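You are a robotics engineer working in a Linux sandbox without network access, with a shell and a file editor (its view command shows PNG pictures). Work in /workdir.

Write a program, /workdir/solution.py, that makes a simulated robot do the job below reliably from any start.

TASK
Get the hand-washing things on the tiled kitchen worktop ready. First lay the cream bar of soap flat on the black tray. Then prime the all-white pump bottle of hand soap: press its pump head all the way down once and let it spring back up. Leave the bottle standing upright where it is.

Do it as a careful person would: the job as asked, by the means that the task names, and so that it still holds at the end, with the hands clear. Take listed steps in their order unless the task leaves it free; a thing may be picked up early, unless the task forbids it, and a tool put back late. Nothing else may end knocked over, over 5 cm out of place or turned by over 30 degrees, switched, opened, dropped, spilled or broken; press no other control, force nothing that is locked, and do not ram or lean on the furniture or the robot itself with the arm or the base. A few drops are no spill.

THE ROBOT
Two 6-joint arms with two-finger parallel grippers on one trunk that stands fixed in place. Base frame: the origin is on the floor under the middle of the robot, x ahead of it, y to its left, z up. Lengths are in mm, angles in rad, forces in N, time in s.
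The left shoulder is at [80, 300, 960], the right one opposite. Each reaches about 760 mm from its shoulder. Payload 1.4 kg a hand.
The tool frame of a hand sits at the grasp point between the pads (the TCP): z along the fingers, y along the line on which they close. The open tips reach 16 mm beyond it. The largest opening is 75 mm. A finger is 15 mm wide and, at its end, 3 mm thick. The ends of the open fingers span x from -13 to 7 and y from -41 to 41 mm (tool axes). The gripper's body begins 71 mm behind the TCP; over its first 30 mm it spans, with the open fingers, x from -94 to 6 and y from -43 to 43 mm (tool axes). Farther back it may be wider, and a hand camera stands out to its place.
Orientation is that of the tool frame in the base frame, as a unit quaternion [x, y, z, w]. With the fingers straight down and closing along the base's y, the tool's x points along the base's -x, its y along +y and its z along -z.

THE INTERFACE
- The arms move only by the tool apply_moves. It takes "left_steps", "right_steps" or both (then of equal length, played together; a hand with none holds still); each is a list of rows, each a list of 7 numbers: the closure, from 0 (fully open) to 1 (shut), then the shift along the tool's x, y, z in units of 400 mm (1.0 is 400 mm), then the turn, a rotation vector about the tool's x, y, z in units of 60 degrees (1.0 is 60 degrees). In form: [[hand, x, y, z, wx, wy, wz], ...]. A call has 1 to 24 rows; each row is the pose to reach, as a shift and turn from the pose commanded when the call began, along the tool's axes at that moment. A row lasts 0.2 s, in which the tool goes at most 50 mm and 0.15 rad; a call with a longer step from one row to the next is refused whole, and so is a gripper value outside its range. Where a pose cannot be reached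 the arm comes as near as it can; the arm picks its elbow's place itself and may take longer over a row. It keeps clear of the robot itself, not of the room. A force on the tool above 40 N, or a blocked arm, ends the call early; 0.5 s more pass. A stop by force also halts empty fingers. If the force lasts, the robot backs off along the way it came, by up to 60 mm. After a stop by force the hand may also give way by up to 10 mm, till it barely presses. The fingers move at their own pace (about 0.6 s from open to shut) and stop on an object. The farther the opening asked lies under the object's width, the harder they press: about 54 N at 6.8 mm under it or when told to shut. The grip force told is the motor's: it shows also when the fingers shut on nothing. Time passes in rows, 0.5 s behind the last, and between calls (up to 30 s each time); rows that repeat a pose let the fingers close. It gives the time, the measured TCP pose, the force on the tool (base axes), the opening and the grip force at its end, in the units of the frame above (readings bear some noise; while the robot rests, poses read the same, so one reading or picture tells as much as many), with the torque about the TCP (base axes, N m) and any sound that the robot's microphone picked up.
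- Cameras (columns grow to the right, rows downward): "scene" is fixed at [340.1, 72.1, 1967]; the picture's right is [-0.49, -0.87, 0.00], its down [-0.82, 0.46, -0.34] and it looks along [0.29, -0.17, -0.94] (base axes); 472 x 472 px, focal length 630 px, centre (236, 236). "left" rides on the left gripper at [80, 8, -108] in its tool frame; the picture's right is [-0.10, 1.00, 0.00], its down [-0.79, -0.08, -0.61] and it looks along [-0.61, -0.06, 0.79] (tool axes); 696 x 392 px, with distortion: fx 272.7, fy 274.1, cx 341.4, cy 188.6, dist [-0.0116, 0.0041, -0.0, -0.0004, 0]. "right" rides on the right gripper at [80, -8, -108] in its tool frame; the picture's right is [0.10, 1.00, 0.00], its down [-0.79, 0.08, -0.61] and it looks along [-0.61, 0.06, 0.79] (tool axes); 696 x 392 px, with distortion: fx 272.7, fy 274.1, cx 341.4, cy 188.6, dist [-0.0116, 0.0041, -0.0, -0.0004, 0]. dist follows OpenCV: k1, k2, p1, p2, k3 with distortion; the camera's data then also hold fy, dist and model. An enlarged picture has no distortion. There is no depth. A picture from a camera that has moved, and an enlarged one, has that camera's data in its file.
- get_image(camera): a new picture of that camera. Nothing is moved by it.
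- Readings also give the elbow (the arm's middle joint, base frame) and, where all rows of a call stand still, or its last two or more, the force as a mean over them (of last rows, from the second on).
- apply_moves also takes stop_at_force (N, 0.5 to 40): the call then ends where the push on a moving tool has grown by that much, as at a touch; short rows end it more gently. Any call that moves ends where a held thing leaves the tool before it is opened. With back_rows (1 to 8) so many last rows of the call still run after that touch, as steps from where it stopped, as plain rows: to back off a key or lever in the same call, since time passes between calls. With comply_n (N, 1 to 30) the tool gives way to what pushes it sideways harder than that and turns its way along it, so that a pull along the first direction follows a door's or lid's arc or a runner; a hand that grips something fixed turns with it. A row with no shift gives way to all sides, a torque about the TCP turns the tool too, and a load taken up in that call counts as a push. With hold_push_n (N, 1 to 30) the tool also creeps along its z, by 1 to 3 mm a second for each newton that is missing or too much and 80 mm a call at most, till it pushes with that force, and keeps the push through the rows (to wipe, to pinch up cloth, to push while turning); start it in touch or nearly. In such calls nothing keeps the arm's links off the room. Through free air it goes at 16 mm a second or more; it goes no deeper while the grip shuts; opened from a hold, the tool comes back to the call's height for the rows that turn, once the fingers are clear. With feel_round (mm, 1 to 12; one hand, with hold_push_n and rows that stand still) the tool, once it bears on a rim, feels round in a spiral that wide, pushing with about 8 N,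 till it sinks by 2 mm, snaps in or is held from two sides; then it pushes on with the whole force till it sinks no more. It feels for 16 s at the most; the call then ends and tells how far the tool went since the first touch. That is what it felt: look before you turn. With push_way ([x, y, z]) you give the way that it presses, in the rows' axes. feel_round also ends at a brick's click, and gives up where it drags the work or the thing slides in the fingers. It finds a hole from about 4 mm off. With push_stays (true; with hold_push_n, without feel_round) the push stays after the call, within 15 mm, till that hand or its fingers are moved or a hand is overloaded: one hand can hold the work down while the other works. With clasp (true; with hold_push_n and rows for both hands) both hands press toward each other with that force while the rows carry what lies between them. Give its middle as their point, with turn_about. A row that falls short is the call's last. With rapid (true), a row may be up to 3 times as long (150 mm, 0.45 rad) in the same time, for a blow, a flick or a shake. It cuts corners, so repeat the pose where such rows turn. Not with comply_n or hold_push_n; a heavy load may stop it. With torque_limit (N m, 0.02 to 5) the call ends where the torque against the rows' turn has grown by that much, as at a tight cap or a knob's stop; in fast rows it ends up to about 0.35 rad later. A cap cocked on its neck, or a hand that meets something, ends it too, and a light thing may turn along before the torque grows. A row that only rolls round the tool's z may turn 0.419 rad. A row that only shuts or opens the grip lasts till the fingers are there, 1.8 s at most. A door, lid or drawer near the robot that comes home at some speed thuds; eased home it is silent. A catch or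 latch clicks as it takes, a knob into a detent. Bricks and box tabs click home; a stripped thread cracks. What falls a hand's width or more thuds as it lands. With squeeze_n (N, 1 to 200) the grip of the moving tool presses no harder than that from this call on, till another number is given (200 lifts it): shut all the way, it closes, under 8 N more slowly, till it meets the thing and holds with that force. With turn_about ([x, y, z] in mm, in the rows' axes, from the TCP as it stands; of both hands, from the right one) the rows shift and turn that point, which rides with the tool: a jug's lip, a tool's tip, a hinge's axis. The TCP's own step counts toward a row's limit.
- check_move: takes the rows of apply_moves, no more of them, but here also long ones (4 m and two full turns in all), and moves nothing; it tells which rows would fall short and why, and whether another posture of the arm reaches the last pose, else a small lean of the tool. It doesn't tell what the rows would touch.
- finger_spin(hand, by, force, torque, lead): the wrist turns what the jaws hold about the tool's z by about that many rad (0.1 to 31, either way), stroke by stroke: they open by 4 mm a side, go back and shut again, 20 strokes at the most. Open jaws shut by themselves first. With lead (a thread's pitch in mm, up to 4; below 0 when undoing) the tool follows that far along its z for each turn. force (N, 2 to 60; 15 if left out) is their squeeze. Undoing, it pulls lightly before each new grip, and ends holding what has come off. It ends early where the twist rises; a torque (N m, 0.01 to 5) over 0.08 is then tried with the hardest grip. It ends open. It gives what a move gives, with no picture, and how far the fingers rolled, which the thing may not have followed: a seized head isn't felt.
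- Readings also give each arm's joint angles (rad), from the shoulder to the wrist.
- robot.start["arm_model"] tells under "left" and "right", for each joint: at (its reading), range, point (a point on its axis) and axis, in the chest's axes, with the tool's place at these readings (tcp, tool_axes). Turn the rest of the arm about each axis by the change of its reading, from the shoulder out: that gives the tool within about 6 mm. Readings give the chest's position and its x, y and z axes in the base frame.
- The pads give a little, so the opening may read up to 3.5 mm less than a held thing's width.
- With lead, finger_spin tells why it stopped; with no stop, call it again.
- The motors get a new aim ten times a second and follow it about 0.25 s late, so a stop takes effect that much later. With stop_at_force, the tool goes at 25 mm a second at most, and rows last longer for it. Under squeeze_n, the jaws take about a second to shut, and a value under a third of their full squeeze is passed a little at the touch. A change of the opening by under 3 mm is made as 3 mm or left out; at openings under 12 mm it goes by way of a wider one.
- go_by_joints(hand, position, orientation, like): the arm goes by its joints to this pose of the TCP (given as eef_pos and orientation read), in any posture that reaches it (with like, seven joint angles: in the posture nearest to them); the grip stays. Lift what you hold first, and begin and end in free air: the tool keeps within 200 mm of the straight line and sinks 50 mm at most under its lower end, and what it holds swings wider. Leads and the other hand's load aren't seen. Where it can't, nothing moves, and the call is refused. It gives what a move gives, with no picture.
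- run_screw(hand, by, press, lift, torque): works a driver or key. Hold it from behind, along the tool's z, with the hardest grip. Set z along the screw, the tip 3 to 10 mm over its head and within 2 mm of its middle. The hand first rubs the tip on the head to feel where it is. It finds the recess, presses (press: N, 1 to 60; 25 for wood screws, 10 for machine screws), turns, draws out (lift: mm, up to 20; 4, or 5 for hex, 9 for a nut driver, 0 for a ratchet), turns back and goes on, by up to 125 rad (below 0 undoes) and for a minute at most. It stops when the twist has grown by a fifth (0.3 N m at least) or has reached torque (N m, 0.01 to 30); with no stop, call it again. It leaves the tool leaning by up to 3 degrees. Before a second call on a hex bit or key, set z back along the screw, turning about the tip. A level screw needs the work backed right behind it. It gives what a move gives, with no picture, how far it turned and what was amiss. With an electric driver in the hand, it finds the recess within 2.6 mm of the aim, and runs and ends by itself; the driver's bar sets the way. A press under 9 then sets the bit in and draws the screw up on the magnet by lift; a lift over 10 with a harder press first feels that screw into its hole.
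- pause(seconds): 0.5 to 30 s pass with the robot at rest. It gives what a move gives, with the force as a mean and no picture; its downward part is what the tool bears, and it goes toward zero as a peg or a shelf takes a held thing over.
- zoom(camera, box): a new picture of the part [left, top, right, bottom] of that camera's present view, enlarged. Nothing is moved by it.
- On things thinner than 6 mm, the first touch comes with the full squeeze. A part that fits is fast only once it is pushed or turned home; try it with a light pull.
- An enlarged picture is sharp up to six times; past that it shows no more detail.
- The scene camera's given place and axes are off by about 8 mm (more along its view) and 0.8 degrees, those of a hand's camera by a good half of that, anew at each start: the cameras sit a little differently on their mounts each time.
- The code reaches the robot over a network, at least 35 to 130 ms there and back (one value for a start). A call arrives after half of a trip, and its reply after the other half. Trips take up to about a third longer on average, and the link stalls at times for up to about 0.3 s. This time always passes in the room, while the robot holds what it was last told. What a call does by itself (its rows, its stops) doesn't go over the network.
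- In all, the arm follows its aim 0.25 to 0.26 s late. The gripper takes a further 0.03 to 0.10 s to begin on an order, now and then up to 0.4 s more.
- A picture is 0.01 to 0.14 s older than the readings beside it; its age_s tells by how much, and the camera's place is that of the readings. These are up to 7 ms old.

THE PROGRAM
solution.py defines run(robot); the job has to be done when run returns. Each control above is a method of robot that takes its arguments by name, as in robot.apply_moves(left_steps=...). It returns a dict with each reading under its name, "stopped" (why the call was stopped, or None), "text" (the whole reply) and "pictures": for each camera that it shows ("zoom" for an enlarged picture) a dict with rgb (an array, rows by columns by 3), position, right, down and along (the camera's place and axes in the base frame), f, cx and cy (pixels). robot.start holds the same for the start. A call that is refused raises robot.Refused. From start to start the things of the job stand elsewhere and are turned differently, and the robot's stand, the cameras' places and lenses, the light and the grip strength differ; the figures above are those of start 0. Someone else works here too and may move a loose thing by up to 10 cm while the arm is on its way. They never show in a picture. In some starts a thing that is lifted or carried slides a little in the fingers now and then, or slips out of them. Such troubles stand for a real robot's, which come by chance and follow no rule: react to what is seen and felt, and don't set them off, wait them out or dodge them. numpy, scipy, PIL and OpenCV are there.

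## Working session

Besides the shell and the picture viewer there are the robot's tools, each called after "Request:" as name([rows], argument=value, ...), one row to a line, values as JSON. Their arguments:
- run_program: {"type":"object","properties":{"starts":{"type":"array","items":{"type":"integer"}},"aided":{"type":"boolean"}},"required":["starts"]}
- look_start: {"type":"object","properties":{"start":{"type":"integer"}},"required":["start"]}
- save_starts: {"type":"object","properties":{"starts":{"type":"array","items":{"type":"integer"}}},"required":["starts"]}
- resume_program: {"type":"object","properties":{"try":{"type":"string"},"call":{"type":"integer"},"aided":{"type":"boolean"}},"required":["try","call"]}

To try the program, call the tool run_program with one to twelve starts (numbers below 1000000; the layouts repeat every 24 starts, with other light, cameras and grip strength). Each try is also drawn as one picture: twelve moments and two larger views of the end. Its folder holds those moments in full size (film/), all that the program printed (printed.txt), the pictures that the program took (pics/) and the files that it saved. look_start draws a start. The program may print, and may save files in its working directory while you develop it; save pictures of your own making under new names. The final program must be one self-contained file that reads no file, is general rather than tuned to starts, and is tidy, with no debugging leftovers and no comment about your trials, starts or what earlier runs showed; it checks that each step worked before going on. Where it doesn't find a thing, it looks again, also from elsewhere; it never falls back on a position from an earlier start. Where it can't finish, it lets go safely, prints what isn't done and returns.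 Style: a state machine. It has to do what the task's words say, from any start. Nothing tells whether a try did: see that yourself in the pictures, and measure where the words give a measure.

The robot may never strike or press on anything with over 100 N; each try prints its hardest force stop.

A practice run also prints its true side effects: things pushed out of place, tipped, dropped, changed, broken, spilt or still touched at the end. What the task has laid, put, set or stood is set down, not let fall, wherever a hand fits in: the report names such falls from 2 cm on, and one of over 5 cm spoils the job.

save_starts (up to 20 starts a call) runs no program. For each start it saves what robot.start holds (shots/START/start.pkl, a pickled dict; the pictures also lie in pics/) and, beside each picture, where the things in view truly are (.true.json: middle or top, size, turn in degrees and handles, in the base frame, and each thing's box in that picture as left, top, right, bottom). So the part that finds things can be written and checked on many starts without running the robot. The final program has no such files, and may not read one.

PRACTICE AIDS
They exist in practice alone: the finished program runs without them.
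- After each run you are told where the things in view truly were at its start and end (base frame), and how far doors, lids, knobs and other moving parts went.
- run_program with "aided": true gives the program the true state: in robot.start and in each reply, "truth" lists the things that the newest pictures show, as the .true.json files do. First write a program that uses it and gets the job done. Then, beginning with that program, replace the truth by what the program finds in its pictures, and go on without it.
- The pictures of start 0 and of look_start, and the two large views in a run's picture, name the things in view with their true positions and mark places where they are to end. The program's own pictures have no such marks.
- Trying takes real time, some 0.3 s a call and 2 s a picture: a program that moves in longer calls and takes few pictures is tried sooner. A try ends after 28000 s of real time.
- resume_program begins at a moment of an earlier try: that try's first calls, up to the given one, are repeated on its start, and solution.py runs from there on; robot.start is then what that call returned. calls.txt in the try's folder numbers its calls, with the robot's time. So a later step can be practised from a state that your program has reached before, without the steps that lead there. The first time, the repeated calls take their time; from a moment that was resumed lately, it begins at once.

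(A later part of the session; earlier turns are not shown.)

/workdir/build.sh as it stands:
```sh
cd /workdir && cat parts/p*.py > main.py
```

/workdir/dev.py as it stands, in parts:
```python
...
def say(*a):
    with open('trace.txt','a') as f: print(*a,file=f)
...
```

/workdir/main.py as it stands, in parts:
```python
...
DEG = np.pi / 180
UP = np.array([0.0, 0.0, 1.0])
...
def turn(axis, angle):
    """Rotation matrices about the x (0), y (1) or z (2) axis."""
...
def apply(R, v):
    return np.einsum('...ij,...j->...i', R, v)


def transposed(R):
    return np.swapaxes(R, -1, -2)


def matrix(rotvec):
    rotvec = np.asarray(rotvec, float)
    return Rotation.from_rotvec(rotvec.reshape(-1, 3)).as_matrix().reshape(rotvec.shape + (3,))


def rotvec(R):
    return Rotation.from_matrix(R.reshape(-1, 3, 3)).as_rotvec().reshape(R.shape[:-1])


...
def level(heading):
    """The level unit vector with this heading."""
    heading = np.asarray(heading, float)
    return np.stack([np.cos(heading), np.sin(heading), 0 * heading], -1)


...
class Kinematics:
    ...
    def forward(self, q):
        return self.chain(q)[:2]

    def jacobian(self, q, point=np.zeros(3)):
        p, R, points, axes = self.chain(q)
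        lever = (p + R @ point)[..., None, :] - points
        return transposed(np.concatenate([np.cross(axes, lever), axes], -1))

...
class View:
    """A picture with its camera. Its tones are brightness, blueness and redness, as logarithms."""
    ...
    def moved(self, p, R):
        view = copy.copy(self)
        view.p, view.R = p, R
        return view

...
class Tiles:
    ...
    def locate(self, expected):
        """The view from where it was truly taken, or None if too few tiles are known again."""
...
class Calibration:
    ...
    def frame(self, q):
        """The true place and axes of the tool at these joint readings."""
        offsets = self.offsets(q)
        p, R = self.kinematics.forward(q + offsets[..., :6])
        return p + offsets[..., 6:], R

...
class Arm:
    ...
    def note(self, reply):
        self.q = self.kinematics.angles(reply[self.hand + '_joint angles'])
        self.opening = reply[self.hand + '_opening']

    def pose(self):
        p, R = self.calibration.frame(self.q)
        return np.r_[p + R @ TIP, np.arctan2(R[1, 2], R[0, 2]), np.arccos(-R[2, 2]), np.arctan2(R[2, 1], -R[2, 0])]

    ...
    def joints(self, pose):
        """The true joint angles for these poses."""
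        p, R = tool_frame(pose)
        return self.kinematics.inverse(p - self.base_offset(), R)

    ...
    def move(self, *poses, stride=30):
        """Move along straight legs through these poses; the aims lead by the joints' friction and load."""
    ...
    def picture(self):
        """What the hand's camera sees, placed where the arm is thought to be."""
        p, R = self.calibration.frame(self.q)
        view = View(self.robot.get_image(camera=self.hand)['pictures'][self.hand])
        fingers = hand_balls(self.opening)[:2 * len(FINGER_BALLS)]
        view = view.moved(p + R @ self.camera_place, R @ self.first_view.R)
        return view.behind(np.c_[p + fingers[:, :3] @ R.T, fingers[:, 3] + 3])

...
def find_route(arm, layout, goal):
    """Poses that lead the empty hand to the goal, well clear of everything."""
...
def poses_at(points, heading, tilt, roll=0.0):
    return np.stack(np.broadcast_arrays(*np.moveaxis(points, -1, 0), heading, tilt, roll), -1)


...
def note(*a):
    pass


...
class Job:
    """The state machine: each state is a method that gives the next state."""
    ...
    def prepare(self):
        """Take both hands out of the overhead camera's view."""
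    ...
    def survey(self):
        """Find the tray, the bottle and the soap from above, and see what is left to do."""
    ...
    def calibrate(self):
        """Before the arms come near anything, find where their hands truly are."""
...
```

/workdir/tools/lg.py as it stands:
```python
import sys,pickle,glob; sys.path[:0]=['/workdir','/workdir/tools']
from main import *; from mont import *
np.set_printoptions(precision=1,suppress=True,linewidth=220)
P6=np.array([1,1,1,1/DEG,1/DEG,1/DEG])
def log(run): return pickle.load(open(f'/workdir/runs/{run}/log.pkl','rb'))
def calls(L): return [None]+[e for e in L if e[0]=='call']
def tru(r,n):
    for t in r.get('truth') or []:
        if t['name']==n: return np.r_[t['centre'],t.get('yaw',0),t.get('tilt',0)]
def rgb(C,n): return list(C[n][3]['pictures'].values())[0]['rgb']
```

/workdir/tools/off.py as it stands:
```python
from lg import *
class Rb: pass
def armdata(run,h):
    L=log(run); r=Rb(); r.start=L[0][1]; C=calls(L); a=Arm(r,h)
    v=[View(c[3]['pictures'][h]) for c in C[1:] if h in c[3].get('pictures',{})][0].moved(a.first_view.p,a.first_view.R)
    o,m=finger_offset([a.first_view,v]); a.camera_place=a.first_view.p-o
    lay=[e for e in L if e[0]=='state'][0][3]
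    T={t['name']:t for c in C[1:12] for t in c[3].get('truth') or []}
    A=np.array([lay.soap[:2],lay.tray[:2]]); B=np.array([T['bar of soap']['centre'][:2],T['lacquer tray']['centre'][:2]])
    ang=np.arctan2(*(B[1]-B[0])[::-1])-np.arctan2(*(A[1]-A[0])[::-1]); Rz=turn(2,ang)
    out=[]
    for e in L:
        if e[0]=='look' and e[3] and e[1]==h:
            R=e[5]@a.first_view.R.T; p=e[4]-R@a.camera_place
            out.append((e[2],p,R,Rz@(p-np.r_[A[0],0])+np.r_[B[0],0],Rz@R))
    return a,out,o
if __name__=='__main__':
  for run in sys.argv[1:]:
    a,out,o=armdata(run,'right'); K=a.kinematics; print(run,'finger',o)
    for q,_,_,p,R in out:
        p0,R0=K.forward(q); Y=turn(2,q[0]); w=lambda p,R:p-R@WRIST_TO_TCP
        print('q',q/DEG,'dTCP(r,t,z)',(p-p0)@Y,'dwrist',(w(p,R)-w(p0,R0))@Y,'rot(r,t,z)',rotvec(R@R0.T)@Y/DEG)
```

```bash
cd /workdir/tools; cat > a_.py <<'E'
from lg import *
for run in ('019_start0','019_start2'):
    L=log(run); C=calls(L); t=0
    for n in range(35,56):
        c=C[n]
        if c[1]=='apply_moves': print(n,len(c[2]['right_steps']),round(c[3]['clock']-t,2),c[3]['right_eef_pos'],np.array(c[3]['right_joint angles'])/DEG); t=c[3]['clock']
        elif 'right' in c[3].get('pictures',{}):
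            p=c[3]['pictures']['right']; print('   ',n,c[3].get('clock'),p.get('age_s'),p['position'])
    print(C[41][3]['text']); print(C[42][3]['text'])
E
python3 a_.py
```

```text
35 12 37.8 [481.2, -87.9, 956.1] [26.7 18.9  0.  93.8 28.4 88.9 -4. ]
    36 None 0.042 [ 372.4 -158.4  990.4]
37 5 2.1 [542.0, -52.1, 955.6] [27.2 35.6  0.  69.1 36.6 89.  -3.8]
    38 None 0.042 [ 433.8 -123.4  990.4]
39 4 1.9 [575.5, -32.5, 960.2] [27.4 46.4  0.  50.1 43.9 89.1 -3.7]
    40 None 0.052 [ 467.2 -104.3  993.1]
41 4 1.9 [590.6, -24.2, 957.4] [27.5 54.   0.  36.9 49.7 89.  -3.7]
    42 None 0.029 [482.6 -96.1 991.1]
43 4 1.8 [591.4, -22.9, 933.3] [27.6 60.7  0.  28.1 55.3 89.1 -3.7]
    44 None 0.046 [486.6 -93.1 974.6]
45 6 2.4 [615.3, -66.4, 1006.6] [22.8 51.5  0.  32.7 51.  89.1 -3.3]
    46 None 0.023 [ 499.  -129.5 1027.7]
47 4 1.8 [609.1, -69.1, 1028.2] [22.8 43.7  0.  44.1 43.7 89.  -3.2]
    48 None 0.04 [ 491.1 -132.9 1041. ]
49 4 1.8 [594.6, -79.3, 1028.8] [22.4 37.2  0.  55.1 39.  88.9 -3.4]
    50 None 0.037 [ 476.8 -142.6 1040.6]
51 4 2.1 [558.8, -93.7, 1015.6] [22.4 27.8  0.  71.7 33.7 88.9 -3.5]
    52 None 0.053 [ 442.  -157.2 1031.9]
53 5 2.0 [487.2, -125.9, 1018.8] [22.1  9.4  0.  95.5 28.  88.7 -3.6]
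    54 None 0.03 [ 369.8 -188.7 1034.7]
55 7 2.3 [461.9, -64.2, 985.9] [ 34.8  25.3   0.   75.2  50.1 107.4  19.2]
clock: 43.7
left_eef_pos: [369.2, 353.2, 1001.7]
left_orientation: [-0.083, 0.948, 0.024, 0.306]
left_force: [-0.9, -0.9, 0.3]
left_torque: [-0.01, -0.02, 0.04]
left_opening: 74.9
left_finger_force: 0.0
left_joint angles: [-0.173, -0.241, 0.0, 2.026, 0.733, 1.566, 0.003]
left_elbow: [18.2, 293.1, 1216.0]
right_eef_pos: [590.6, -24.2, 957.4]
right_orientation: [-0.256, 0.906, 0.077, 0.328]
right_force: [4.5, 2.2, 2.9]
right_torque: [-0.02, 0.06, 0.03]
right_opening: 74.9
right_finger_force: 0.1
right_joint angles: [0.48, 0.942, 0.0, 0.644, 0.867, 1.553, -0.065]
right_elbow: [266.9, -191.9, 1115.0]
right joints allow a turn about the tool's z of: [2.094, -1.92]
chest position: [0.0, -0.0, 959.8]
chest axes: [[1.0, 0.0, 0.0], [0.0, 1.0, 0.0], [0.0, 0.0, 1.0]]
taken
35 6 35.4 [583.2, -470.2, 964.3] [-17.7  47.2   0.   44.6  56.3  92.4   4.9]
    36 None 0.105 [ 464.2 -429.8 1012.6]
37 11 3.4 [372.3, -340.3, 1001.9] [ -6.2 -10.2   0.  111.8  46.6  93.7   6. ]
39 13 4.1 [469.1, -60.5, 962.7] [30.8 18.1  0.  94.  27.4 92.2  3.6]
    40 None 0.11 [ 355.9 -127.1  993.1]
41 5 2.2 [531.2, -19.2, 957.8] [31.  35.5  0.  69.7 34.2 91.8  4.1]
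    42 None 0.106 [418.1 -86.6 987.6]
43 4 2.0 [561.7, -3.3, 960.1] [30.8 45.5  0.  52.4 41.4 91.8  3.8]
    44 None 0.095 [448.6 -70.6 989.9]
45 4 2.0 [578.6, 4.1, 962.6] [30.6 52.4  0.  39.6 46.8 91.8  3.9]
    46 None 0.094 [464.7 -62.3 991.4]
47 4 2.1 [586.1, 9.3, 960.5] [30.7 59.2  0.  27.  53.2 91.8  3.9]
    48 None 0.116 [472.6 -57.5 990. ]
49 6 2.4 [613.4, -34.2, 1022.0] [25.9 54.6  0.  25.  52.6 92.1  4.2]
    50 None 0.094 [ 492.2  -92.  1035.3]
51 4 1.9 [604.6, -39.3, 1043.4] [25.8 43.9  0.  42.1 42.6 92.1  4.2]
    52 None 0.093 [ 482.3  -97.1 1048.6]
53 4 2.1 [591.8, -45.3, 1050.0] [25.8 36.8  0.  53.7 36.3 91.8  4.1]
    54 None 0.093 [ 470.2 -103.5 1050.7]
55 4 2.4 [556.2, -61.2, 1039.5] [26.  26.9  0.  70.6 31.1 92.   4. ]
clock: 45.1
left_eef_pos: [367.9, 354.2, 998.6]
left_orientation: [-0.084, 0.951, 0.024, 0.296]
left_force: [1.9, 0.2, 0.6]
left_torque: [-0.05, 0.06, -0.03]
left_opening: 74.9
left_finger_force: 0.0
left_joint angles: [-0.176, -0.227, 0.0, 2.021, 0.745, 1.566, 0.002]
left_elbow: [21.2, 293.1, 1217.0]
right_eef_pos: [531.2, -19.2, 957.8]
right_orientation: [-0.213, 0.913, 0.09, 0.335]
right_force: [-5.3, -3.1, -2.4]
right_torque: [-0.05, -0.05, 0.0]
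right_opening: 74.9
right_finger_force: 0.1
right_joint angles: [0.541, 0.62, 0.0, 1.216, 0.597, 1.602, 0.072]
right_elbow: [208.1, -210.8, 1174.9]
right joints allow a turn about the tool's z of: [1.92, -2.094]
chest position: [-0.0, 0.0, 960.1]
chest axes: [[1.0, 0.0, 0.0], [0.0, 1.0, 0.0], [0.0, 0.0, 1.0]]
taken
```

```bash
cd /workdir; cat > solution.py <<'E'
import sys
sys.path.insert(0,'/workdir')
import dev,pickle
from main import *
def exp(robot):
    J=Job(robot); J.prepare(); J.survey(); J.calibrate()
    a=J.arm=J.arms[1]; K=a.kinematics
    def show(tag):
        v=a.picture(); w=J.tiles.locate(v); r=robot._r
        d=None if w is None else np.r_[(w.p-v.p)@turn(2,a.q[0]),rotvec(w.R@v.R.T)@turn(2,a.q[0])/DEG]
        dev.say(tag,robot.n,'q',a.q/DEG,'aim-q',(a.aim-a.q)/DEG,'pose',a.pose()*dev.P6,'cam seen-read',d)
    for b,z,tilt,sw in ((30,960,45,0),):
        for bend in (55,38,25,14,25,38,14,38):
            r=np.arange(420,800,.5)[:,None]; P=poses_at(K.base*[1,1,0]+r*level(b*DEG)+z*UP,(b+sw)*DEG,tilt*DEG)
            p=P[np.abs(a.joints(P)[:,2]-K.STRAIGHT-bend*DEG).argmin()]
            a.move(*(find_route(a,J.layout,p) if bend==55 else [p])); dev.say('goal',p*dev.P6,'F',robot.last['right_force']); show('  now  ')
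            a.note(robot.pause(seconds=1.0)); dev.say('     F',robot.last['right_force']); show('  later')
def run(robot):
    dev.run(robot,exp)
E
sh build.sh
```

```text
(no output)
```

Request:
run_program(starts=[0], aided=true)

```text
start 0: the program ran to its end; ended at 73 s after 66 calls; force stops 0; side effects: none; picture: runs/020_start0/film.png
truly, at the start (base frame, mm): bar of soap middle [654.0, 75.0, 892.0], turned -56.0 degrees; tea tray top [729.0, -204.0, 885.0], turned 86.0 degrees; hand soap pump middle [732.0, -162.0, 1050.0], slid to -0.0 (shut 0.0, open 13.0); left burner knob middle [507.0, -430.0, 780.0], turned to -0.0 degrees (shut 0.0, open 150.0); rear burner knob middle [507.0, -430.0, 700.0], turned to 0.0 degrees (shut 0.0, open 150.0); lacquer tray middle [729.0, -204.0, 889.0], turned 86.0 degrees; hand soap bottle middle [732.0, -154.0, 957.0], turned -3.0 degrees; chopstick drawer middle [702.0, -61.0, 767.0], slid to 0.0 (shut 0.0, open 400.0); right sink cupboard door middle [523.0, 448.0, 505.0], turned to 0.0 degrees (shut 0.0, open 100.0); fish grill drawer middle [602.0, -655.0, 704.0], slid to 0.0 (shut 0.0, open 320.0)
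truly, at the end (base frame, mm): bar of soap middle [654.0, 75.0, 892.0], turned -56.0 degrees; tea tray top [729.0, -204.0, 885.0], turned 86.0 degrees; hand soap pump middle [732.0, -162.0, 1050.0], slid to -0.0 (shut 0.0, open 13.0); hand soap bottle middle [732.0, -154.0, 957.0], turned -3.0 degrees; chopstick drawer middle [702.0, -61.0, 767.0], slid to 0.0 (shut 0.0, open 400.0); lacquer tray middle [729.0, -204.0, 889.0], turned 86.0 degrees
truly, parts that move: hand soap pump slides from 0 (shut) to 13 (open) mm: -0 at the start, -0 to -0 on the way, -0 at the end; left burner knob turns from 0 (shut) to 150 (open) degrees: -0 at the start, -0 to -0 on the way, -0 at the end; rear burner knob turns from 0 (shut) to 150 (open) degrees: 0 at the start, 0 to 0 on the way, 0 at the end; chopstick drawer slides from 0 (shut) to 400 (open) mm: 0 at the start, 0 to 0 on the way, 0 at the end; right sink cupboard door turns from 0 (shut) to 100 (open) degrees: 0 at the start, 0 to 0 on the way, 0 at the end; fish grill drawer slides from 0 (shut) to 320 (open) mm: 0 at the start, 0 to 0 on the way, 0 at the end
```

```bash
cd /workdir; grep -A100 '^goal' runs/020_start0/trace.txt | cut -c1-230
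```

```text
goal [540.2 -22.8 960.   30.   45.    0. ] F [-0.1, -0.4, 1.2]
  now   36 q [27.2 35.7 68.5 37.2 -0.9 -3.7] aim-q [ 0.1  0.7 -0.1 -0.6 -0.3 -0.3] pose [537.8 -24.1 956.3  30.   44.    0.1] cam seen-read [ 0.4 -1.2  1.1 -0.2 -0.  -0.4]
     F [-1.7, -1.5, -0.9]
  later 38 q [27.2 35.7 68.4 37.2 -0.8 -3.7] aim-q [ 0.1  0.7  0.1 -0.6 -0.4 -0.3] pose [538.4 -24.2 957.1  29.8  44.1  -0. ] cam seen-read [ 0.2 -1.1  0.5 -0.1  0.1 -0.3]
goal [569.2  -6.  960.   30.   45.    0. ] F [6.3, 3.4, 3.1]
  now   40 q [27.4 45.7 51.1 43.8 -0.9 -3.7] aim-q [ 0.2  0.7  0.5 -0.5 -0.3 -0.2] pose [569.   -6.8 960.5  29.9  44.7  -0.1] cam seen-read [-1.3 -0.7  0.6 -0.2 -0.1 -0.2]
     F [0.5, 0.3, 1.3]
  later 42 q [27.4 45.7 51.1 43.8 -0.8 -3.7] aim-q [ 0.2  0.7  0.5 -0.5 -0.4 -0.2] pose [569.2  -7.1 960.5  29.7  44.7  -0.2] cam seen-read [-1.3 -0.5  0.3 -0.1 -0.1 -0.1]
goal [584.8   3.  960.   30.   45.    0. ] F [4.3, 1.1, 1.7]
  now   44 q [27.6 54.9 35.5 51.  -0.8 -3.7] aim-q [ 0.1 -1.1  2.8 -1.8 -0.4  0.2] pose [584.8   3.1 953.6  29.8  43.8  -0.3] cam seen-read [ 0.5 -0.3  5.3  0.1 -1.8 -0.1]
     F [5.9, 2.4, 3.2]
  later 46 q [27.6 55.  35.9 51.  -0.8 -3.7] aim-q [ 0.1 -1.2  2.4 -1.8 -0.4  0.2] pose [583.8   2.6 949.6  29.8  43.3  -0.2] cam seen-read [-4.6 -0.2 -1.3 -0.  -0.2 -0.1]
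goal [592.6   7.5 960.   30.   45.    0. ] F [-4.3, -2.1, -1.4]
  now   48 q [27.5 61.6 24.6 56.8 -0.9 -3.5] aim-q [ 0.1 -2.1  3.  -2.6 -0.3  0.1] pose [589.8   4.8 941.4  29.9  42.2   0.1] cam seen-read [ 3.7  1.  20.6  0.1 -5.6  0.1]
     F [8.5, 4.6, 1.6]
  later 50 q [27.5 62.7 23.8 56.7 -0.9 -3.5] aim-q [ 0.1 -3.2  3.8 -2.6 -0.3  0.1] pose [591.5   5.6 935.2  29.9  41.9   0.1] cam seen-read [-18.6   0.8  -7.4  -0.1  -0.2  -0. ]
goal [584.8   3.  960.   30.   45.    0. ] F [-6.7, -3.5, -4.0]
  now   52 q [27.5 50.4 41.2 46.1 -1.2 -3.8] aim-q [ 0.2  1.4 -2.3  2.2  0.  -0. ] pose [586.7   4.4 974.5  30.2  47.5  -0. ] cam seen-read None
     F [-11.7, -5.8, -4.2]
  later 54 q [27.5 50.2 41.1 46.8 -1.2 -3.8] aim-q [ 0.2  1.6 -2.2  1.6  0.  -0. ] pose [584.7   3.4 975.8  30.2  47.1  -0. ] cam seen-read [-4.2  0.4 -1.6 -0.  -0.2  0.1]
goal [569.2  -6.  960.   30.   45.    0. ] F [-3.2, -2.0, -3.6]
  now   56 q [27.4 44.5 55.6 41.6 -0.9 -3.7] aim-q [-0.1 -0.1 -3.4  0.9  0.1  0.2] pose [563.1  -9.6 947.5  30.   43.6   0. ] cam seen-read [-3.3  0.7 -2.7 -0.1  0.7  0.1]
     F [-1.7, -0.9, -3.2]
  later 58 q [27.4 44.5 55.  41.6 -0.9 -3.7] aim-q [-0.1 -0.1 -2.8  0.9  0.1  0.2] pose [564.9  -8.7 951.4  29.9  44.2  -0. ] cam seen-read [-1.4  0.8  0.4 -0.1  0.   0.1]
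goal [592.6   7.5 960.   30.   45.    0. ] F [11.3, 5.8, 1.1]
  now   60 q [27.8 61.4 26.3 56.  -1.  -3.6] aim-q [-0.1 -1.9  1.3 -1.8 -0.   0.2] pose [587.1   7.2 933.8  30.4  41.4   0.2] cam seen-read [11.9  1.  27.4  0.1 -6.1  0. ]
     F [6.2, 3.0, 1.9]
  later 62 q [27.8 59.8 27.3 54.6 -1.  -3.6] aim-q [-0.1 -0.3  0.3 -0.4 -0.   0.2] pose [590.    8.7 947.8  30.3  43.4   0.1] cam seen-read [-12.2   0.5  -5.7  -0.   -0.1   0. ]
goal [569.2  -6.  960.   30.   45.    0. ] F [-12.1, -5.8, -3.8]
  now   64 q [27.3 41.8 54.9 40.1 -0.9 -3.7] aim-q [-0.   2.6 -2.7  2.4  0.1 -0.1] pose [570.2  -7.2 983.6  29.7  48.5  -0.2] cam seen-read None
     F [-9.6, -4.3, -4.7]
  later 66 q [27.3 43.  54.1 41.1 -1.  -3.7] aim-q [-0.   1.5 -1.9  1.4  0.2 -0.1] pose [569.5  -7.2 974.9  29.9  47.2  -0. ] cam seen-read [-1.6  1.9 -0.5 -0.1 -0.1  0.3]
```

```bash
cd /workdir; cat > solution.py <<'E'
import sys
sys.path.insert(0,'/workdir')
import dev,pickle
from main import *
def exp(robot):
    J=Job(robot); J.prepare(); J.survey(); J.calibrate()
    a=J.arm=J.arms[1]; K=a.kinematics
    def burst(n):
        ps=[robot.get_image(camera='right')['pictures']['right'] for _ in range(n)]
        p,R=a.calibration.frame(a.q); out=[]
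        for pic in ps: out.append((View(pic).moved(p+R@a.camera_place,R@a.first_view.R),np.array(pic['position']),pic['age_s'],a.q.copy(),a.aim.copy(),robot.last.get('clock')))
        return out
    def report(out):
        for v,pos,age,q,aim,clock in out:
            w=J.tiles.locate(v)
            d=None if w is None else np.r_[(w.p-v.p)@turn(2,q[0]),rotvec(w.R@v.R.T)@turn(2,q[0])/DEG]
            dev.say('   q',q/DEG,'aim-q',(aim-q)/DEG,'cam',pos,age,'seen-read',d)
    for b,z,tilt,sw in ((30,960,45,0),):
        for bend in (38,25,14,38):
            r=np.arange(420,800,.5)[:,None]; P=poses_at(K.base*[1,1,0]+r*level(b*DEG)+z*UP,(b+sw)*DEG,tilt*DEG)
            p=P[np.abs(a.joints(P)[:,2]-K.STRAIGHT-bend*DEG).argmin()]
            first=not hasattr(J,'went'); J.went=1
            a.move(*(find_route(a,J.layout,p) if first else [p])); dev.say('goal',p*dev.P6,'F',robot.last['right_force'],robot.last['clock'])
            if first: continue
            out=burst(8)
            for k in range(3):
                a.note(robot.pause(seconds=0.5)); dev.say('     F',robot.last['right_force'],robot.last['clock']); out+=burst(1)
            report(out)
def run(robot):
    dev.run(robot,exp)
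E
sh build.sh
```

```text
(no output)
```

Request:
run_program(starts=[0], aided=true)

```text
start 0: the program ran to its end; ended at 66 s after 80 calls; force stops 0; side effects: none; picture: runs/021_start0/film.png
truly, at the start (base frame, mm): bar of soap middle [654.0, 75.0, 892.0], turned -56.0 degrees; tea tray top [729.0, -204.0, 885.0], turned 86.0 degrees; hand soap pump middle [732.0, -162.0, 1050.0], slid to -0.0 (shut 0.0, open 13.0); left burner knob middle [507.0, -430.0, 780.0], turned to -0.0 degrees (shut 0.0, open 150.0); rear burner knob middle [507.0, -430.0, 700.0], turned to 0.0 degrees (shut 0.0, open 150.0); lacquer tray middle [729.0, -204.0, 889.0], turned 86.0 degrees; hand soap bottle middle [732.0, -154.0, 957.0], turned -3.0 degrees; chopstick drawer middle [702.0, -61.0, 767.0], slid to 0.0 (shut 0.0, open 400.0); right sink cupboard door middle [523.0, 448.0, 505.0], turned to 0.0 degrees (shut 0.0, open 100.0); fish grill drawer middle [602.0, -655.0, 704.0], slid to 0.0 (shut 0.0, open 320.0)
truly, at the end (base frame, mm): bar of soap middle [654.0, 75.0, 892.0], turned -56.0 degrees; tea tray top [729.0, -204.0, 885.0], turned 86.0 degrees; hand soap pump middle [732.0, -162.0, 1050.0], slid to -0.0 (shut 0.0, open 13.0); hand soap bottle middle [732.0, -154.0, 957.0], turned -3.0 degrees; chopstick drawer middle [702.0, -61.0, 767.0], slid to 0.0 (shut 0.0, open 400.0); lacquer tray middle [729.0, -204.0, 889.0], turned 86.0 degrees
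truly, parts that move: hand soap pump slides from 0 (shut) to 13 (open) mm: -0 at the start, -0 to -0 on the way, -0 at the end; left burner knob turns from 0 (shut) to 150 (open) degrees: -0 at the start, -0 to -0 on the way, -0 at the end; rear burner knob turns from 0 (shut) to 150 (open) degrees: 0 at the start, 0 to 0 on the way, 0 at the end; chopstick drawer slides from 0 (shut) to 400 (open) mm: 0 at the start, 0 to 0 on the way, 0 at the end; right sink cupboard door turns from 0 (shut) to 100 (open) degrees: 0 at the start, 0 to 0 on the way, 0 at the end; fish grill drawer slides from 0 (shut) to 320 (open) mm: 0 at the start, 0 to 0 on the way, 0 at the end
```

```bash
cd /workdir; grep -A100 '^goal' runs/021_start0/trace.txt | cut -c1-230
```

```text
goal [569.7  -5.8 960.   30.   45.    0. ] F [-3.1, -1.8, 1.5] 39.0
goal [584.8   3.  960.   30.   45.    0. ] F [1.9, 0.6, 2.6] 40.4
     F [2.1, 1.3, 2.4] 42.0
     F [2.7, 0.7, 2.0] 43.1
     F [2.6, 1.9, 1.7] 44.2
   q [27.6 53.  37.4 49.6 -0.6 -3.6] aim-q [ 0.1  0.8  1.  -0.4 -0.5 -0.2] cam [481.4 -95.9 997.4] 0.025 seen-read [-1.2 -0.3  2.3  0.  -1.  -0. ]
   q [27.6 53.  37.4 49.6 -0.6 -3.6] aim-q [ 0.1  0.8  1.  -0.4 -0.5 -0.2] cam [481.4 -95.9 997.5] 0.034 seen-read [-2.2 -0.5  0.3  0.  -0.7  0. ]
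   q [27.6 53.  37.4 49.6 -0.6 -3.6] aim-q [ 0.1  0.8  1.  -0.4 -0.5 -0.2] cam [480.7 -96.1 996.1] 0.038 seen-read [-3.5 -0.5 -1.4 -0.  -0.2 -0. ]
   q [27.6 53.  37.4 49.6 -0.6 -3.6] aim-q [ 0.1  0.8  1.  -0.4 -0.5 -0.2] cam [480.6 -96.2 995.5] 0.031 seen-read [-4.1 -0.5 -2.7 -0.  -0.   0. ]
   q [27.6 53.  37.4 49.6 -0.6 -3.6] aim-q [ 0.1  0.8  1.  -0.4 -0.5 -0.2] cam [480.6 -96.2 995.5] 0.024 seen-read [-4.3 -0.3 -2.7 -0.   0.  -0. ]
   q [27.6 53.  37.4 49.6 -0.6 -3.6] aim-q [ 0.1  0.8  1.  -0.4 -0.5 -0.2] cam [480.6 -96.2 995.5] 0.037 seen-read [-4.3 -0.3 -2.7 -0.   0.  -0.1]
   q [27.6 53.  37.4 49.6 -0.6 -3.6] aim-q [ 0.1  0.8  1.  -0.4 -0.5 -0.2] cam [480.6 -96.2 995.5] 0.041 seen-read [-4.2 -0.3 -2.9 -0.   0.  -0. ]
   q [27.6 53.  37.4 49.6 -0.6 -3.6] aim-q [ 0.1  0.8  1.  -0.4 -0.5 -0.2] cam [480.6 -96.2 995.5] 0.034 seen-read [-4.3 -0.2 -2.7 -0.   0.  -0.1]
   q [27.6 53.  37.7 49.6 -0.6 -3.6] aim-q [ 0.1  0.8  0.7 -0.4 -0.5 -0.2] cam [480.5 -96.2 995.4] 0.039 seen-read [-3.9 -0.1 -1.5 -0.  -0.2 -0.1]
   q [27.6 53.  37.7 49.6 -0.6 -3.6] aim-q [ 0.1  0.8  0.7 -0.4 -0.5 -0.2] cam [480.5 -96.2 995.3] 0.033 seen-read [-3.7 -0.2 -1.8 -0.  -0.2 -0. ]
   q [27.6 53.  37.7 49.6 -0.6 -3.6] aim-q [ 0.1  0.8  0.7 -0.4 -0.5 -0.2] cam [480.4 -96.2 995.2] 0.045 seen-read [-4.  -0.2 -1.8 -0.  -0.2 -0. ]
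goal [592.6   7.5 960.   30.   45.    0. ] F [12.1, 6.2, 1.4] 50.3
     F [10.7, 5.9, 1.8] 51.9
     F [12.2, 6.1, 0.8] 53.0
     F [10.6, 5.9, 1.4] 54.1
   q [27.6 61.1 27.1 55.3 -0.8 -3.6] aim-q [ 0.1 -1.7  0.6 -1.1 -0.3 -0.1] cam [486.9 -92.4 975.7] 0.025 seen-read [ 1.9  0.5 16.8  0.1 -4.8  0. ]
   q [27.6 61.1 27.1 55.3 -0.8 -3.6] aim-q [ 0.1 -1.7  0.6 -1.1 -0.3 -0.1] cam [487.6 -92.  975.7] 0.042 seen-read [ 1.7  0.8 15.9  0.1 -4.8 -0. ]
   q [27.6 61.1 27.1 55.3 -0.8 -3.6] aim-q [ 0.1 -1.7  0.6 -1.1 -0.3 -0.1] cam [488. -92. 976.] 0.035 seen-read [ 1.3  0.6 14.5  0.1 -4.6  0. ]
   q [27.6 61.1 27.1 55.3 -0.8 -3.6] aim-q [ 0.1 -1.7  0.6 -1.1 -0.3 -0.1] cam [488.2 -91.8 975.8] 0.028 seen-read [ 2.5 -0.6 13.7  0.3 -3.8  0.2]
   q [27.6 61.1 27.1 55.3 -0.8 -3.6] aim-q [ 0.1 -1.7  0.6 -1.1 -0.3 -0.1] cam [488.4 -91.7 975.8] 0.032 seen-read [ 0.   0.7 11.   0.  -4.1 -0. ]
   q [27.6 61.1 27.1 55.3 -0.8 -3.6] aim-q [ 0.1 -1.7  0.6 -1.1 -0.3 -0.1] cam [488.5 -91.7 975.7] 0.035 seen-read [-0.8  0.7  9.2  0.  -3.8 -0. ]
   q [27.6 61.1 27.1 55.3 -0.8 -3.6] aim-q [ 0.1 -1.7  0.6 -1.1 -0.3 -0.1] cam [488.7 -91.7 975.6] 0.038 seen-read [-2.1  0.6  7.8 -0.  -3.3 -0. ]
   q [27.6 61.1 27.1 55.3 -0.8 -3.6] aim-q [ 0.1 -1.7  0.6 -1.1 -0.3 -0.1] cam [488.7 -91.7 975.7] 0.031 seen-read [-3.   0.5  5.7  0.  -3.   0. ]
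   q [27.6 61.  27.6 54.6 -0.8 -3.6] aim-q [ 0.1 -1.7  0.1 -0.4 -0.3 -0.1] cam [487.8 -92.  974.2] 0.036 seen-read [-12.3   0.6  -4.6  -0.1  -0.   -0.1]
   q [27.6 61.  27.6 54.6 -0.8 -3.6] aim-q [ 0.1 -1.7  0.1 -0.4 -0.3 -0.1] cam [487.7 -92.  974.2] 0.054 seen-read [-12.4   0.5  -4.5  -0.1  -0.   -0. ]
   q [27.6 61.  27.6 54.6 -0.8 -3.6] aim-q [ 0.1 -1.7  0.1 -0.4 -0.3 -0.1] cam [487.7 -92.  974.3] 0.039 seen-read [-12.3   0.5  -4.6  -0.1  -0.1  -0. ]
goal [569.2  -6.  960.   30.   45.    0. ] F [-8.8, -4.5, -5.3] 62.4
     F [-9.8, -4.5, -4.2] 64.0
     F [-8.6, -4.7, -3.6] 65.1
     F [-8.4, -4.3, -3.7] 66.2
   q [27.3 43.2 53.4 41.  -1.  -3.9] aim-q [ 0.   1.2 -1.1  1.5 -0.1 -0. ] cam [ 465.4 -106.5 1004.4] 0.053 seen-read None
   q [27.3 43.2 53.4 41.  -1.  -3.9] aim-q [ 0.   1.2 -1.1  1.5 -0.1 -0. ] cam [ 465.4 -106.7 1005.8] 0.022 seen-read None
   q [27.3 43.2 53.4 41.  -1.  -3.9] aim-q [ 0.   1.2 -1.1  1.5 -0.1 -0. ] cam [ 465.8 -106.4 1006.8] 0.049 seen-read None
   q [27.3 43.2 53.4 41.  -1.  -3.9] aim-q [ 0.   1.2 -1.1  1.5 -0.1 -0. ] cam [ 466.2 -106.2 1006.3] 0.042 seen-read None
   q [27.3 43.2 53.4 41.  -1.  -3.9] aim-q [ 0.   1.2 -1.1  1.5 -0.1 -0. ] cam [ 466.9 -105.5 1003.3] 0.035 seen-read None
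   q [27.3 43.2 53.4 41.  -1.  -3.9] aim-q [ 0.   1.2 -1.1  1.5 -0.1 -0. ] cam [ 467.9 -105.1  999.7] 0.049 seen-read None
   q [27.3 43.2 53.4 41.  -1.  -3.9] aim-q [ 0.   1.2 -1.1  1.5 -0.1 -0. ] cam [ 466.6 -106.   998.4] 0.042 seen-read None
   q [27.3 43.2 53.4 41.  -1.  -3.9] aim-q [ 0.   1.2 -1.1  1.5 -0.1 -0. ] cam [ 465.3 -106.6  997.2] 0.045 seen-read None
   q [27.3 44.2 53.2 42.1 -1.  -3.9] aim-q [ 0.   0.2 -0.9  0.4 -0.1 -0. ] cam [ 464.6 -107.1  997.2] 0.04 seen-read [-6.7  2.  -6.6 -0.2  1.4  0.1]
   q [27.3 44.2 52.7 42.1 -1.  -3.9] aim-q [ 0.   0.2 -0.4  0.4 -0.1 -0. ] cam [ 465.7 -106.6  998.9] 0.025 seen-read [-1.5  1.5  0.1 -0.1 -0.1  0.3]
   q [27.3 44.2 52.7 42.1 -1.  -3.9] aim-q [ 0.   0.2 -0.4  0.4 -0.1 -0. ] cam [ 465.7 -106.6  998.9] 0.043 seen-read [-1.5  1.6  0.1 -0.1 -0.2  0.3]
```

```bash
cd /workdir; cat tools/cal.py tools/data.py | cut -c1-220; ls runs | tr '\n' ' '; ls runs/013_start3 runs/014_start12; cat runs/014_start12/solution.py | head -60 | cut -c1-200
```

```text
from lg import *
class Rb: pass
L=log(sys.argv[1]); r=Rb(); r.start=L[0][1] if L[0][0]=='start' else None
C=calls(L)
arms={h:Arm(r,h) for h in('left','right')}
for h,a in arms.items():
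    v=[View(c[3]['pictures'][h]) for c in C[1:] if h in c[3].get('pictures',{})][0].moved(a.first_view.p,a.first_view.R)
    o,m=finger_offset([a.first_view,v]); a.camera_place=a.first_view.p-o; print(h,'finger',o,round(m,2))
for e in L:
    if e[0]=='look' and e[3]:
        a=arms[e[1]]; a.q=e[2]; R=e[5]@a.first_view.R.T; a.calibration.learn(a.q,e[4]-R@a.camera_place,R)
        o=a.calibration.offsets(a.q); print(e[6],e[1],'q',a.q/DEG,'d',o[:6]/DEG,o[6:])
    if e[0]=='pic' and e[5]>100 and e[5]<135:
        a=arms[e[1]]; a.q=e[2]; o=a.calibration.offsets(a.q); print('pic',e[5],a.q/DEG,o[:6]/DEG,o[6:],e[6]*P6)
import pickle,glob,numpy as np
def load(s):
    d=glob.glob(f'/workdir/runs/01[34]_start{s}')[0]
    L=pickle.load(open(d+'/log.pkl','rb'))
    Z=[r['pictures']['zoom'] for t,r in L if t=='zoom']; I=[r['pictures'] for t,r in L if t=='img']
    T={t['name']:t for t in L[0][1]['truth']} if isinstance(L[0][1]['truth'],list) else None
    return dict(start=L[0][1],scene=I[0]['scene'],left=I[1]['left'],right=I[2]['right'],maps=Z[:6],soap=Z[6],bottle=Z[7],T=T,L=L)
003_start0 004_start0 005_start0 006_start0 007_start0 007_start17 007_start22 008_start0 009_start0 010_start0 011_start0 012_start0 013_start0 013_start1 013_start10 013_start11 013_start2 013_start3 013_start4 013_start5 013_start6 013_start7 013_start8 013_start9 014_start12 014_start13 014_start14 014_start15 014_start16 014_start17 014_start18 014_start19 014_start20 014_start21 014_start22 014_start23 015_start0 015_start2 016_start0 017_start0 017_start3 018_start0 018_start2 018_start3 019_start0 019_start2 020_start0 021_start0 runs/013_start3:
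calls.txt
film
film.png
log.pkl
pics
printed.txt
solution.py
trace.txt

runs/014_start12:
calls.txt
film
film.png
log.pkl
pics
printed.txt
solution.py
trace.txt
import sys
sys.path.insert(0,'/workdir')
from xp import *
import importlib.util
def run(robot):
    x=X(robot)
    rows=[[0,0,0,-k*20/400,0,0,0] for k in (1,2,3,4)]
    x.up('lift',robot.apply_moves(left_steps=rows,right_steps=rows))
    for h,s in(('left',1),('right',-1)):
        az=s*10; p=np.array([60+310*np.cos(np.radians(az)),s*300+310*np.sin(np.radians(az)),1000])
        x.go(h,p,pose(az,35))
    x.img('scene'); x.img('left'); x.img('right')
    for cx in(620,820):
        for cy in(-270,-30,210): x.zoomat([cx,cy,880],150)
    c=truth(robot.start,'bar of soap')['centre']; x.zoomat(c,80)
    c=np.array(truth(robot.start,'hand soap pump')['handles'][0])-[0,0,70]; x.zoomat(c,90)
    x.save()
```

```bash
cd /workdir/tools; cat > a_.py <<'E'
from off import *
from scipy.optimize import least_squares
def model(K,q,x,mode,lam):
    p,R=K.forward(q); J=K.jacobian(q)
    if mode=='joint': dq=x[:6]*[1/300]*1
    else:
        e=np.c_[R@x[:3],R@x[3:6]/300] if mode=='tool' else np.c_[np.tile(x[:3],(len(q),1)),R@x[3:6]/300] if mode=='mixed' else np.tile(np.r_[x[:3],x[3:6]/300],(len(q),1))
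        S=np.diag([1e-3]*3+[1]*3); Js=S@J; es=e@S
        dq=apply(transposed(Js)@np.linalg.inv(Js@transposed(Js)+lam**2*np.eye(6)),es)
    p,R=K.forward(q+dq); return p+x[6:],R
for run in ('019_start0','019_start2','018_start0','018_start2','018_start3'):
  for h in ('right','left'):
    a,out,o=armdata(run,h); K=a.kinematics
    if len(out)<5: continue
    q=np.array([e[0] for e in out]); P=np.array([e[1] for e in out]); RR=np.array([e[2] for e in out]); b=q[:,2]-K.STRAIGHT
    ok=np.ones(len(q),bool)
    for i in range(len(q)):
        if run[:3]=='019' and (b[i]<26*DEG or (i and b[i-1]<20*DEG and b[i]<45*DEG)): ok[i]=False
    for mode,lam in (('joint',0),('tool',0),('mixed',0),('base',0),('tool',.01)):
        def res(x):
            p,R=model(K,q[ok],x,mode,lam); return np.c_[P[ok]-p,rotvec(RR[ok]@transposed(R))/DEG*2]
        f=least_squares(lambda x:np.r_[res(x).ravel(),x/[10,10,10,20,20,20,15,15,3]],np.zeros(9),loss='soft_l1',f_scale=2)
        print(run,h,ok.sum(),mode,lam,'rms',np.sqrt((res(f.x)**2).mean(0))*[1,1,1,.5,.5,.5],'x',f.x[:3],f.x[3:6]/300/DEG,f.x[6:])
E
python3 a_.py
```

```text
019_start0 right 11 joint 0 rms [1.1 1.4 0.9 0.2 0.2 0.1] x [ 3.8  0.8 -5.4] [-4.4 -0.5  2.4] [-23.8   6.   -1.7]
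019_start0 right 11 tool 0 rms [1.8 2.1 2.1 1.4 0.7 0.1] x [-8.1  2.5 -8.4] [-0.8 -5.3  1.9] [-9.  20.8  1.6]
019_start0 right 11 mixed 0 rms [2.4 2.6 2.1 1.4 0.7 0.1] x [-4.3  3.3 12.1] [-0.8 -5.3  1.9] [-4.8 20.4  1.4]
019_start0 right 11 base 0 rms [2.3 2.5 2.1 0.9 0.4 0.3] x [-3.6  2.3 11.8] [ 4.  -4.1 -0.9] [-5.4 21.4  1.8]
019_start0 right 11 tool 0.01 rms [1.8 2.  2.2 1.4 0.7 0.1] x [-7.8  2.7 -8.4] [-0.8 -5.3  1.9] [-8.9 20.7  1.7]
019_start2 right 9 joint 0 rms [2.  1.9 3.7 0.4 1.  0.5] x [ 0.5  3.7 -7.2] [-2.5 -1.4 -3.3] [-16.2 -16.9   0.6]
019_start2 right 9 tool 0 rms [1.8 3.1 4.4 0.9 1.4 0.4] x [-10.1   3.6  -1.6] [-1.5 -2.9 -3.2] [ -9.8 -14.4   0.2]
019_start2 right 9 mixed 0 rms [2.  3.8 5.  0.9 1.4 0.5] x [  0.5 -16.7   7.6] [-1.6 -2.8 -3.2] [-4.4  8.4  1. ]
019_start2 right 9 base 0 rms [2.  3.8 5.  0.7 1.4 0.5] x [ -0.  -15.7   8.2] [ 0.4 -3.2  3.4] [-3.8  7.5  0.5]
019_start2 right 9 tool 0.01 rms [1.8 3.1 4.4 0.9 1.4 0.4] x [-10.3   3.6  -1.6] [-1.5 -2.9 -3.2] [-10.  -14.5   0. ]
018_start2 right 7 joint 0 rms [2.9 0.7 3.5 0.4 0.8 0.2] x [ 0.7 -5.1  3.8] [-2.9 -1.4 -3.3] [-10.5 -17.8  -4.2]
018_start2 right 7 tool 0 rms [2.4 1.7 4.1 1.3 0.9 0.1] x [-7.7 -1.7 -4.6] [-1.7 -3.  -3.1] [ -8.  -10.4  -1.7]
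018_start2 right 7 mixed 0 rms [1.7 2.8 4.4 1.2 0.9 0.1] x [ -2.  -11.4   6.6] [-1.7 -2.9 -3.1] [-0.9  1.2  1.1]
018_start2 right 7 base 0 rms [2.  2.5 4.3 0.6 1.1 0.1] x [ 3.7 -4.4  6.9] [ 0.4 -3.1  3.4] [-7.9 -6.5  0. ]
018_start2 right 7 tool 0.01 rms [2.6 1.5 4.1 1.3 0.9 0.1] x [-7.9 -2.4 -4.6] [-1.7 -3.  -3.1] [ -8.6 -10.1  -1.9]
018_start2 left 5 joint 0 rms [1.6 3.2 0.5 0.1 0.3 0.1] x [-3.8  0.8 -1.6] [-2.8 -1.9  4.1] [-14.9 -15.9  -0.2]
018_start2 left 5 tool 0 rms [0.9 1.3 2.7 1.7 0.7 1.4] x [-3.5  3.9 -4.6] [-1.  -3.3  4.5] [ -3.8 -22.6   0.7]
018_start2 left 5 mixed 0 rms [2.1 1.2 3.1 1.5 1.  1.4] x [-2.1 11.2  5.9] [-0.3 -3.1  4.1] [ -1.8 -31.4   1. ]
018_start2 left 5 base 0 rms [1.2 1.  3.2 0.6 1.  0.7] x [-4.7  2.7  6.6] [ 2.8 -3.3 -2.8] [  1.8 -23.4   0.6]
018_start2 left 5 tool 0.01 rms [1.1 1.3 2.9 1.7 0.8 1.4] x [-3.9  3.3 -5. ] [-1.  -3.3  4.5] [ -4.2 -21.9   0.1]
018_start3 right 12 joint 0 rms [0.4 0.6 0.3 0.3 0.1 0.1] x [ 0.4 -0.2 -1.5] [-1.7  1.4 -0.1] [-15.9   2.5  -0.8]
018_start3 right 12 tool 0 rms [0.3 0.7 0.3 0.3 0.1 0.1] x [-8.3 -3.5  2.6] [ 1.2 -2.1  0. ] [-16.8   2.9   1.7]
018_start3 right 12 mixed 0 rms [0.3 2.  0.4 0.3 0.1 0.1] x [-1.2  4.7  5.1] [ 1.2 -2.1 -0. ] [-7.  -1.3  0.4]
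018_start3 right 12 base 0 rms [0.3 2.  0.4 0.3 0.2 0.1] x [-0.8  4.   5.1] [ 0.1 -2.3 -0.9] [-7.3 -0.5  0.4]
018_start3 right 12 tool 0.01 rms [0.3 0.7 0.3 0.3 0.1 0.1] x [-8.3 -3.5  2.6] [ 1.2 -2.1  0. ] [-16.8   3.    1.7]
```

```bash
cd /workdir/tools; cat > a_.py <<'E'
from off import *
from scipy.optimize import least_squares
def model(K,q,x,mode,lam):
    p,R=K.forward(q); J=K.jacobian(q)
    if mode=='joint': dq=x[:6]/300
    else:
        e=np.c_[R@x[:3],R@x[3:6]/300] if mode!='mixed' else np.c_[np.tile(x[:3],(len(q),1)),R@x[3:6]/300]
        if mode=='rigid':
            p,R=p+e[:,:3],matrix(e[:,3:])@R; dq=None
        else:
            S=np.diag([1e-3]*3+[1]*3); Js=S@J; es=e@S
            dq=apply(transposed(Js)@np.linalg.inv(Js@transposed(Js)+lam**2*np.eye(6)),es)
    if dq is not None: p,R=K.forward(q+dq)
    Z=turn(2,x[9]/300); c=np.array([650,0,0])
    return (p-c)@Z.T+c+x[6:9],Z@R
for run in ('019_start0','019_start2','018_start2'):
  for h in ('right','left'):
    a,out,o=armdata(run,h); K=a.kinematics
    if len(out)<5: continue
    q=np.array([e[0] for e in out]); P=np.array([e[1] for e in out]); RR=np.array([e[2] for e in out]); b=q[:,2]-K.STRAIGHT
    ok=np.ones(len(q),bool)
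    for i in range(len(q)):
        if run[:3]=='019' and (b[i]<26*DEG or (i and b[i-1]<20*DEG and b[i]<45*DEG)): ok[i]=False
    for mode,lam in (('joint',0),('rigid',0),('tool',0),('mixed',0)):
        def res(x):
            p,R=model(K,q[ok],x,mode,lam); return np.c_[P[ok]-p,rotvec(RR[ok]@transposed(R))/DEG*2]
        f=least_squares(lambda x:np.r_[res(x).ravel(),x/[10,10,10,20,20,20,15,15,3,5]],np.zeros(10),loss='soft_l1',f_scale=2)
        print(run,h,ok.sum(),mode,lam,'rms',np.sqrt((res(f.x)**2).mean(0))*[1,1,1,.5,.5,.5],'x',f.x[:3],f.x[3:6]/300/DEG,f.x[6:9],round(f.x[9]/300/DEG,1))
        if mode=='tool' and run=='019_start0': print(res(f.x))
E
python3 a_.py
```

```text
019_start0 right 11 joint 0 rms [1.1 1.4 0.9 0.2 0.2 0.1] x [ 5.2  0.8 -5.4] [-4.4 -0.5  2.4] [-22.4   3.3  -1.7] -0.3
019_start0 right 11 rigid 0 rms [1.5 2.1 2.1 1.4 0.8 0.1] x [-9.9  3.1 -9.4] [-0.3 -5.2  2.5] [-12.   21.   -0.3] 0.9
019_start0 right 11 tool 0 rms [1.1 2.2 2.1 1.4 0.8 0.1] x [-8.4  2.5 -8.7] [-0.2 -5.3  2.5] [-10.3  22.5   1.2] 0.8
[[-0.3  0.7 -1.6  0.3 -0.2  0. ]
 [ 1.  -4.6 -3.   0.3 -0.5  0.1]
 [ 1.4 -0.5  1.3  0.  -0.3 -0.4]
 [ 0.6 -0.5  0.6 -0.4 -0.4 -0.3]
 [-0.6 -0.6 -0.1 -0.5 -0.4 -0.1]
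 [-0.4  0.5  1.8 -0.  -0.8  0.3]
 [-1.   0.4  3.4 -0.6 -0.2 -0.2]
 [ 2.   0.1  2.5  0.2 -0.1  0.3]
 [-1.4  2.4 -3.1  5.2  1.9 -0.3]
 [-1.6  4.5 -2.6  5.1  2.4  0.1]
 [ 0.4 -2.2  0.2 -5.5 -3.8 -0.3]]
019_start0 right 11 mixed 0 rms [1.9 2.6 2.1 1.4 0.7 0.1] x [-5.   8.  11.8] [-0.2 -5.3  2.3] [-5.1 17.1  1.5] 0.7
019_start2 right 9 joint 0 rms [2.  1.9 3.7 0.4 1.  0.5] x [-0.6  3.7 -7.2] [-2.5 -1.4 -3.3] [-17.3 -14.8   0.6] 0.2
019_start2 right 9 rigid 0 rms [2.2 2.8 4.4 0.9 1.4 0.4] x [-10.5   6.1  -1.7] [-1.7 -2.9 -3.5] [ -8.9 -17.5   0.1] -0.4
019_start2 right 9 tool 0 rms [2.2 2.8 4.4 0.9 1.4 0.4] x [-9.8  6.  -1.5] [-1.7 -2.9 -3.5] [ -8.4 -17.2   0.4] -0.3
019_start2 right 9 mixed 0 rms [1.8 3.8 5.  0.9 1.4 0.5] x [  0.3 -14.4   7.6] [-1.5 -2.8 -3.1] [-4.6  6.5  1. ] 0.2
018_start2 right 7 joint 0 rms [2.9 0.7 3.5 0.4 0.8 0.2] x [-0.7 -5.1  3.7] [-2.9 -1.4 -3.3] [-12.  -14.9  -4.2] 0.3
018_start2 right 7 rigid 0 rms [1.3 1.3 4.2 1.3 1.  0.1] x [-8.8 -9.2 -2.9] [-0.7 -3.  -2.2] [-13.1  -3.1  -0.9] 1.3
018_start2 right 7 tool 0 rms [1.1 1.6 4.  1.2 0.9 0.1] x [-7.5 -5.7 -2.7] [-1.  -3.  -2.3] [-10.3  -5.8  -0.1] 1.0
018_start2 right 7 mixed 0 rms [0.6 3.5 3.7 1.2 0.9 0.1] x [-11.3  -0.5   6.9] [-1.2 -3.  -2.5] [ 8.6 -7.8  1.3] 0.8
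018_start2 left 5 joint 0 rms [1.6 3.2 0.5 0.1 0.3 0.1] x [-6.   0.8 -1.7] [-2.8 -1.9  4.1] [-12.7 -11.6  -0.2] 0.4
018_start2 left 5 rigid 0 rms [1.9 1.3 3.1 1.6 0.9 1.3] x [-4.9  2.4 -4.9] [-0.8 -3.1  4.6] [ -5.  -20.7  -0.2] 0.3
018_start2 left 5 tool 0 rms [1.  1.2 2.7 1.7 0.7 1.4] x [-3.6  3.9 -4.7] [-0.9 -3.3  4.5] [ -3.7 -22.5   0.6] 0.1
018_start2 left 5 mixed 0 rms [2.4 1.  3.1 1.6 0.9 1.4] x [-3.  -1.   6.3] [-1.1 -3.   3.9] [ -3.3 -19.6   0.2] -0.6
```

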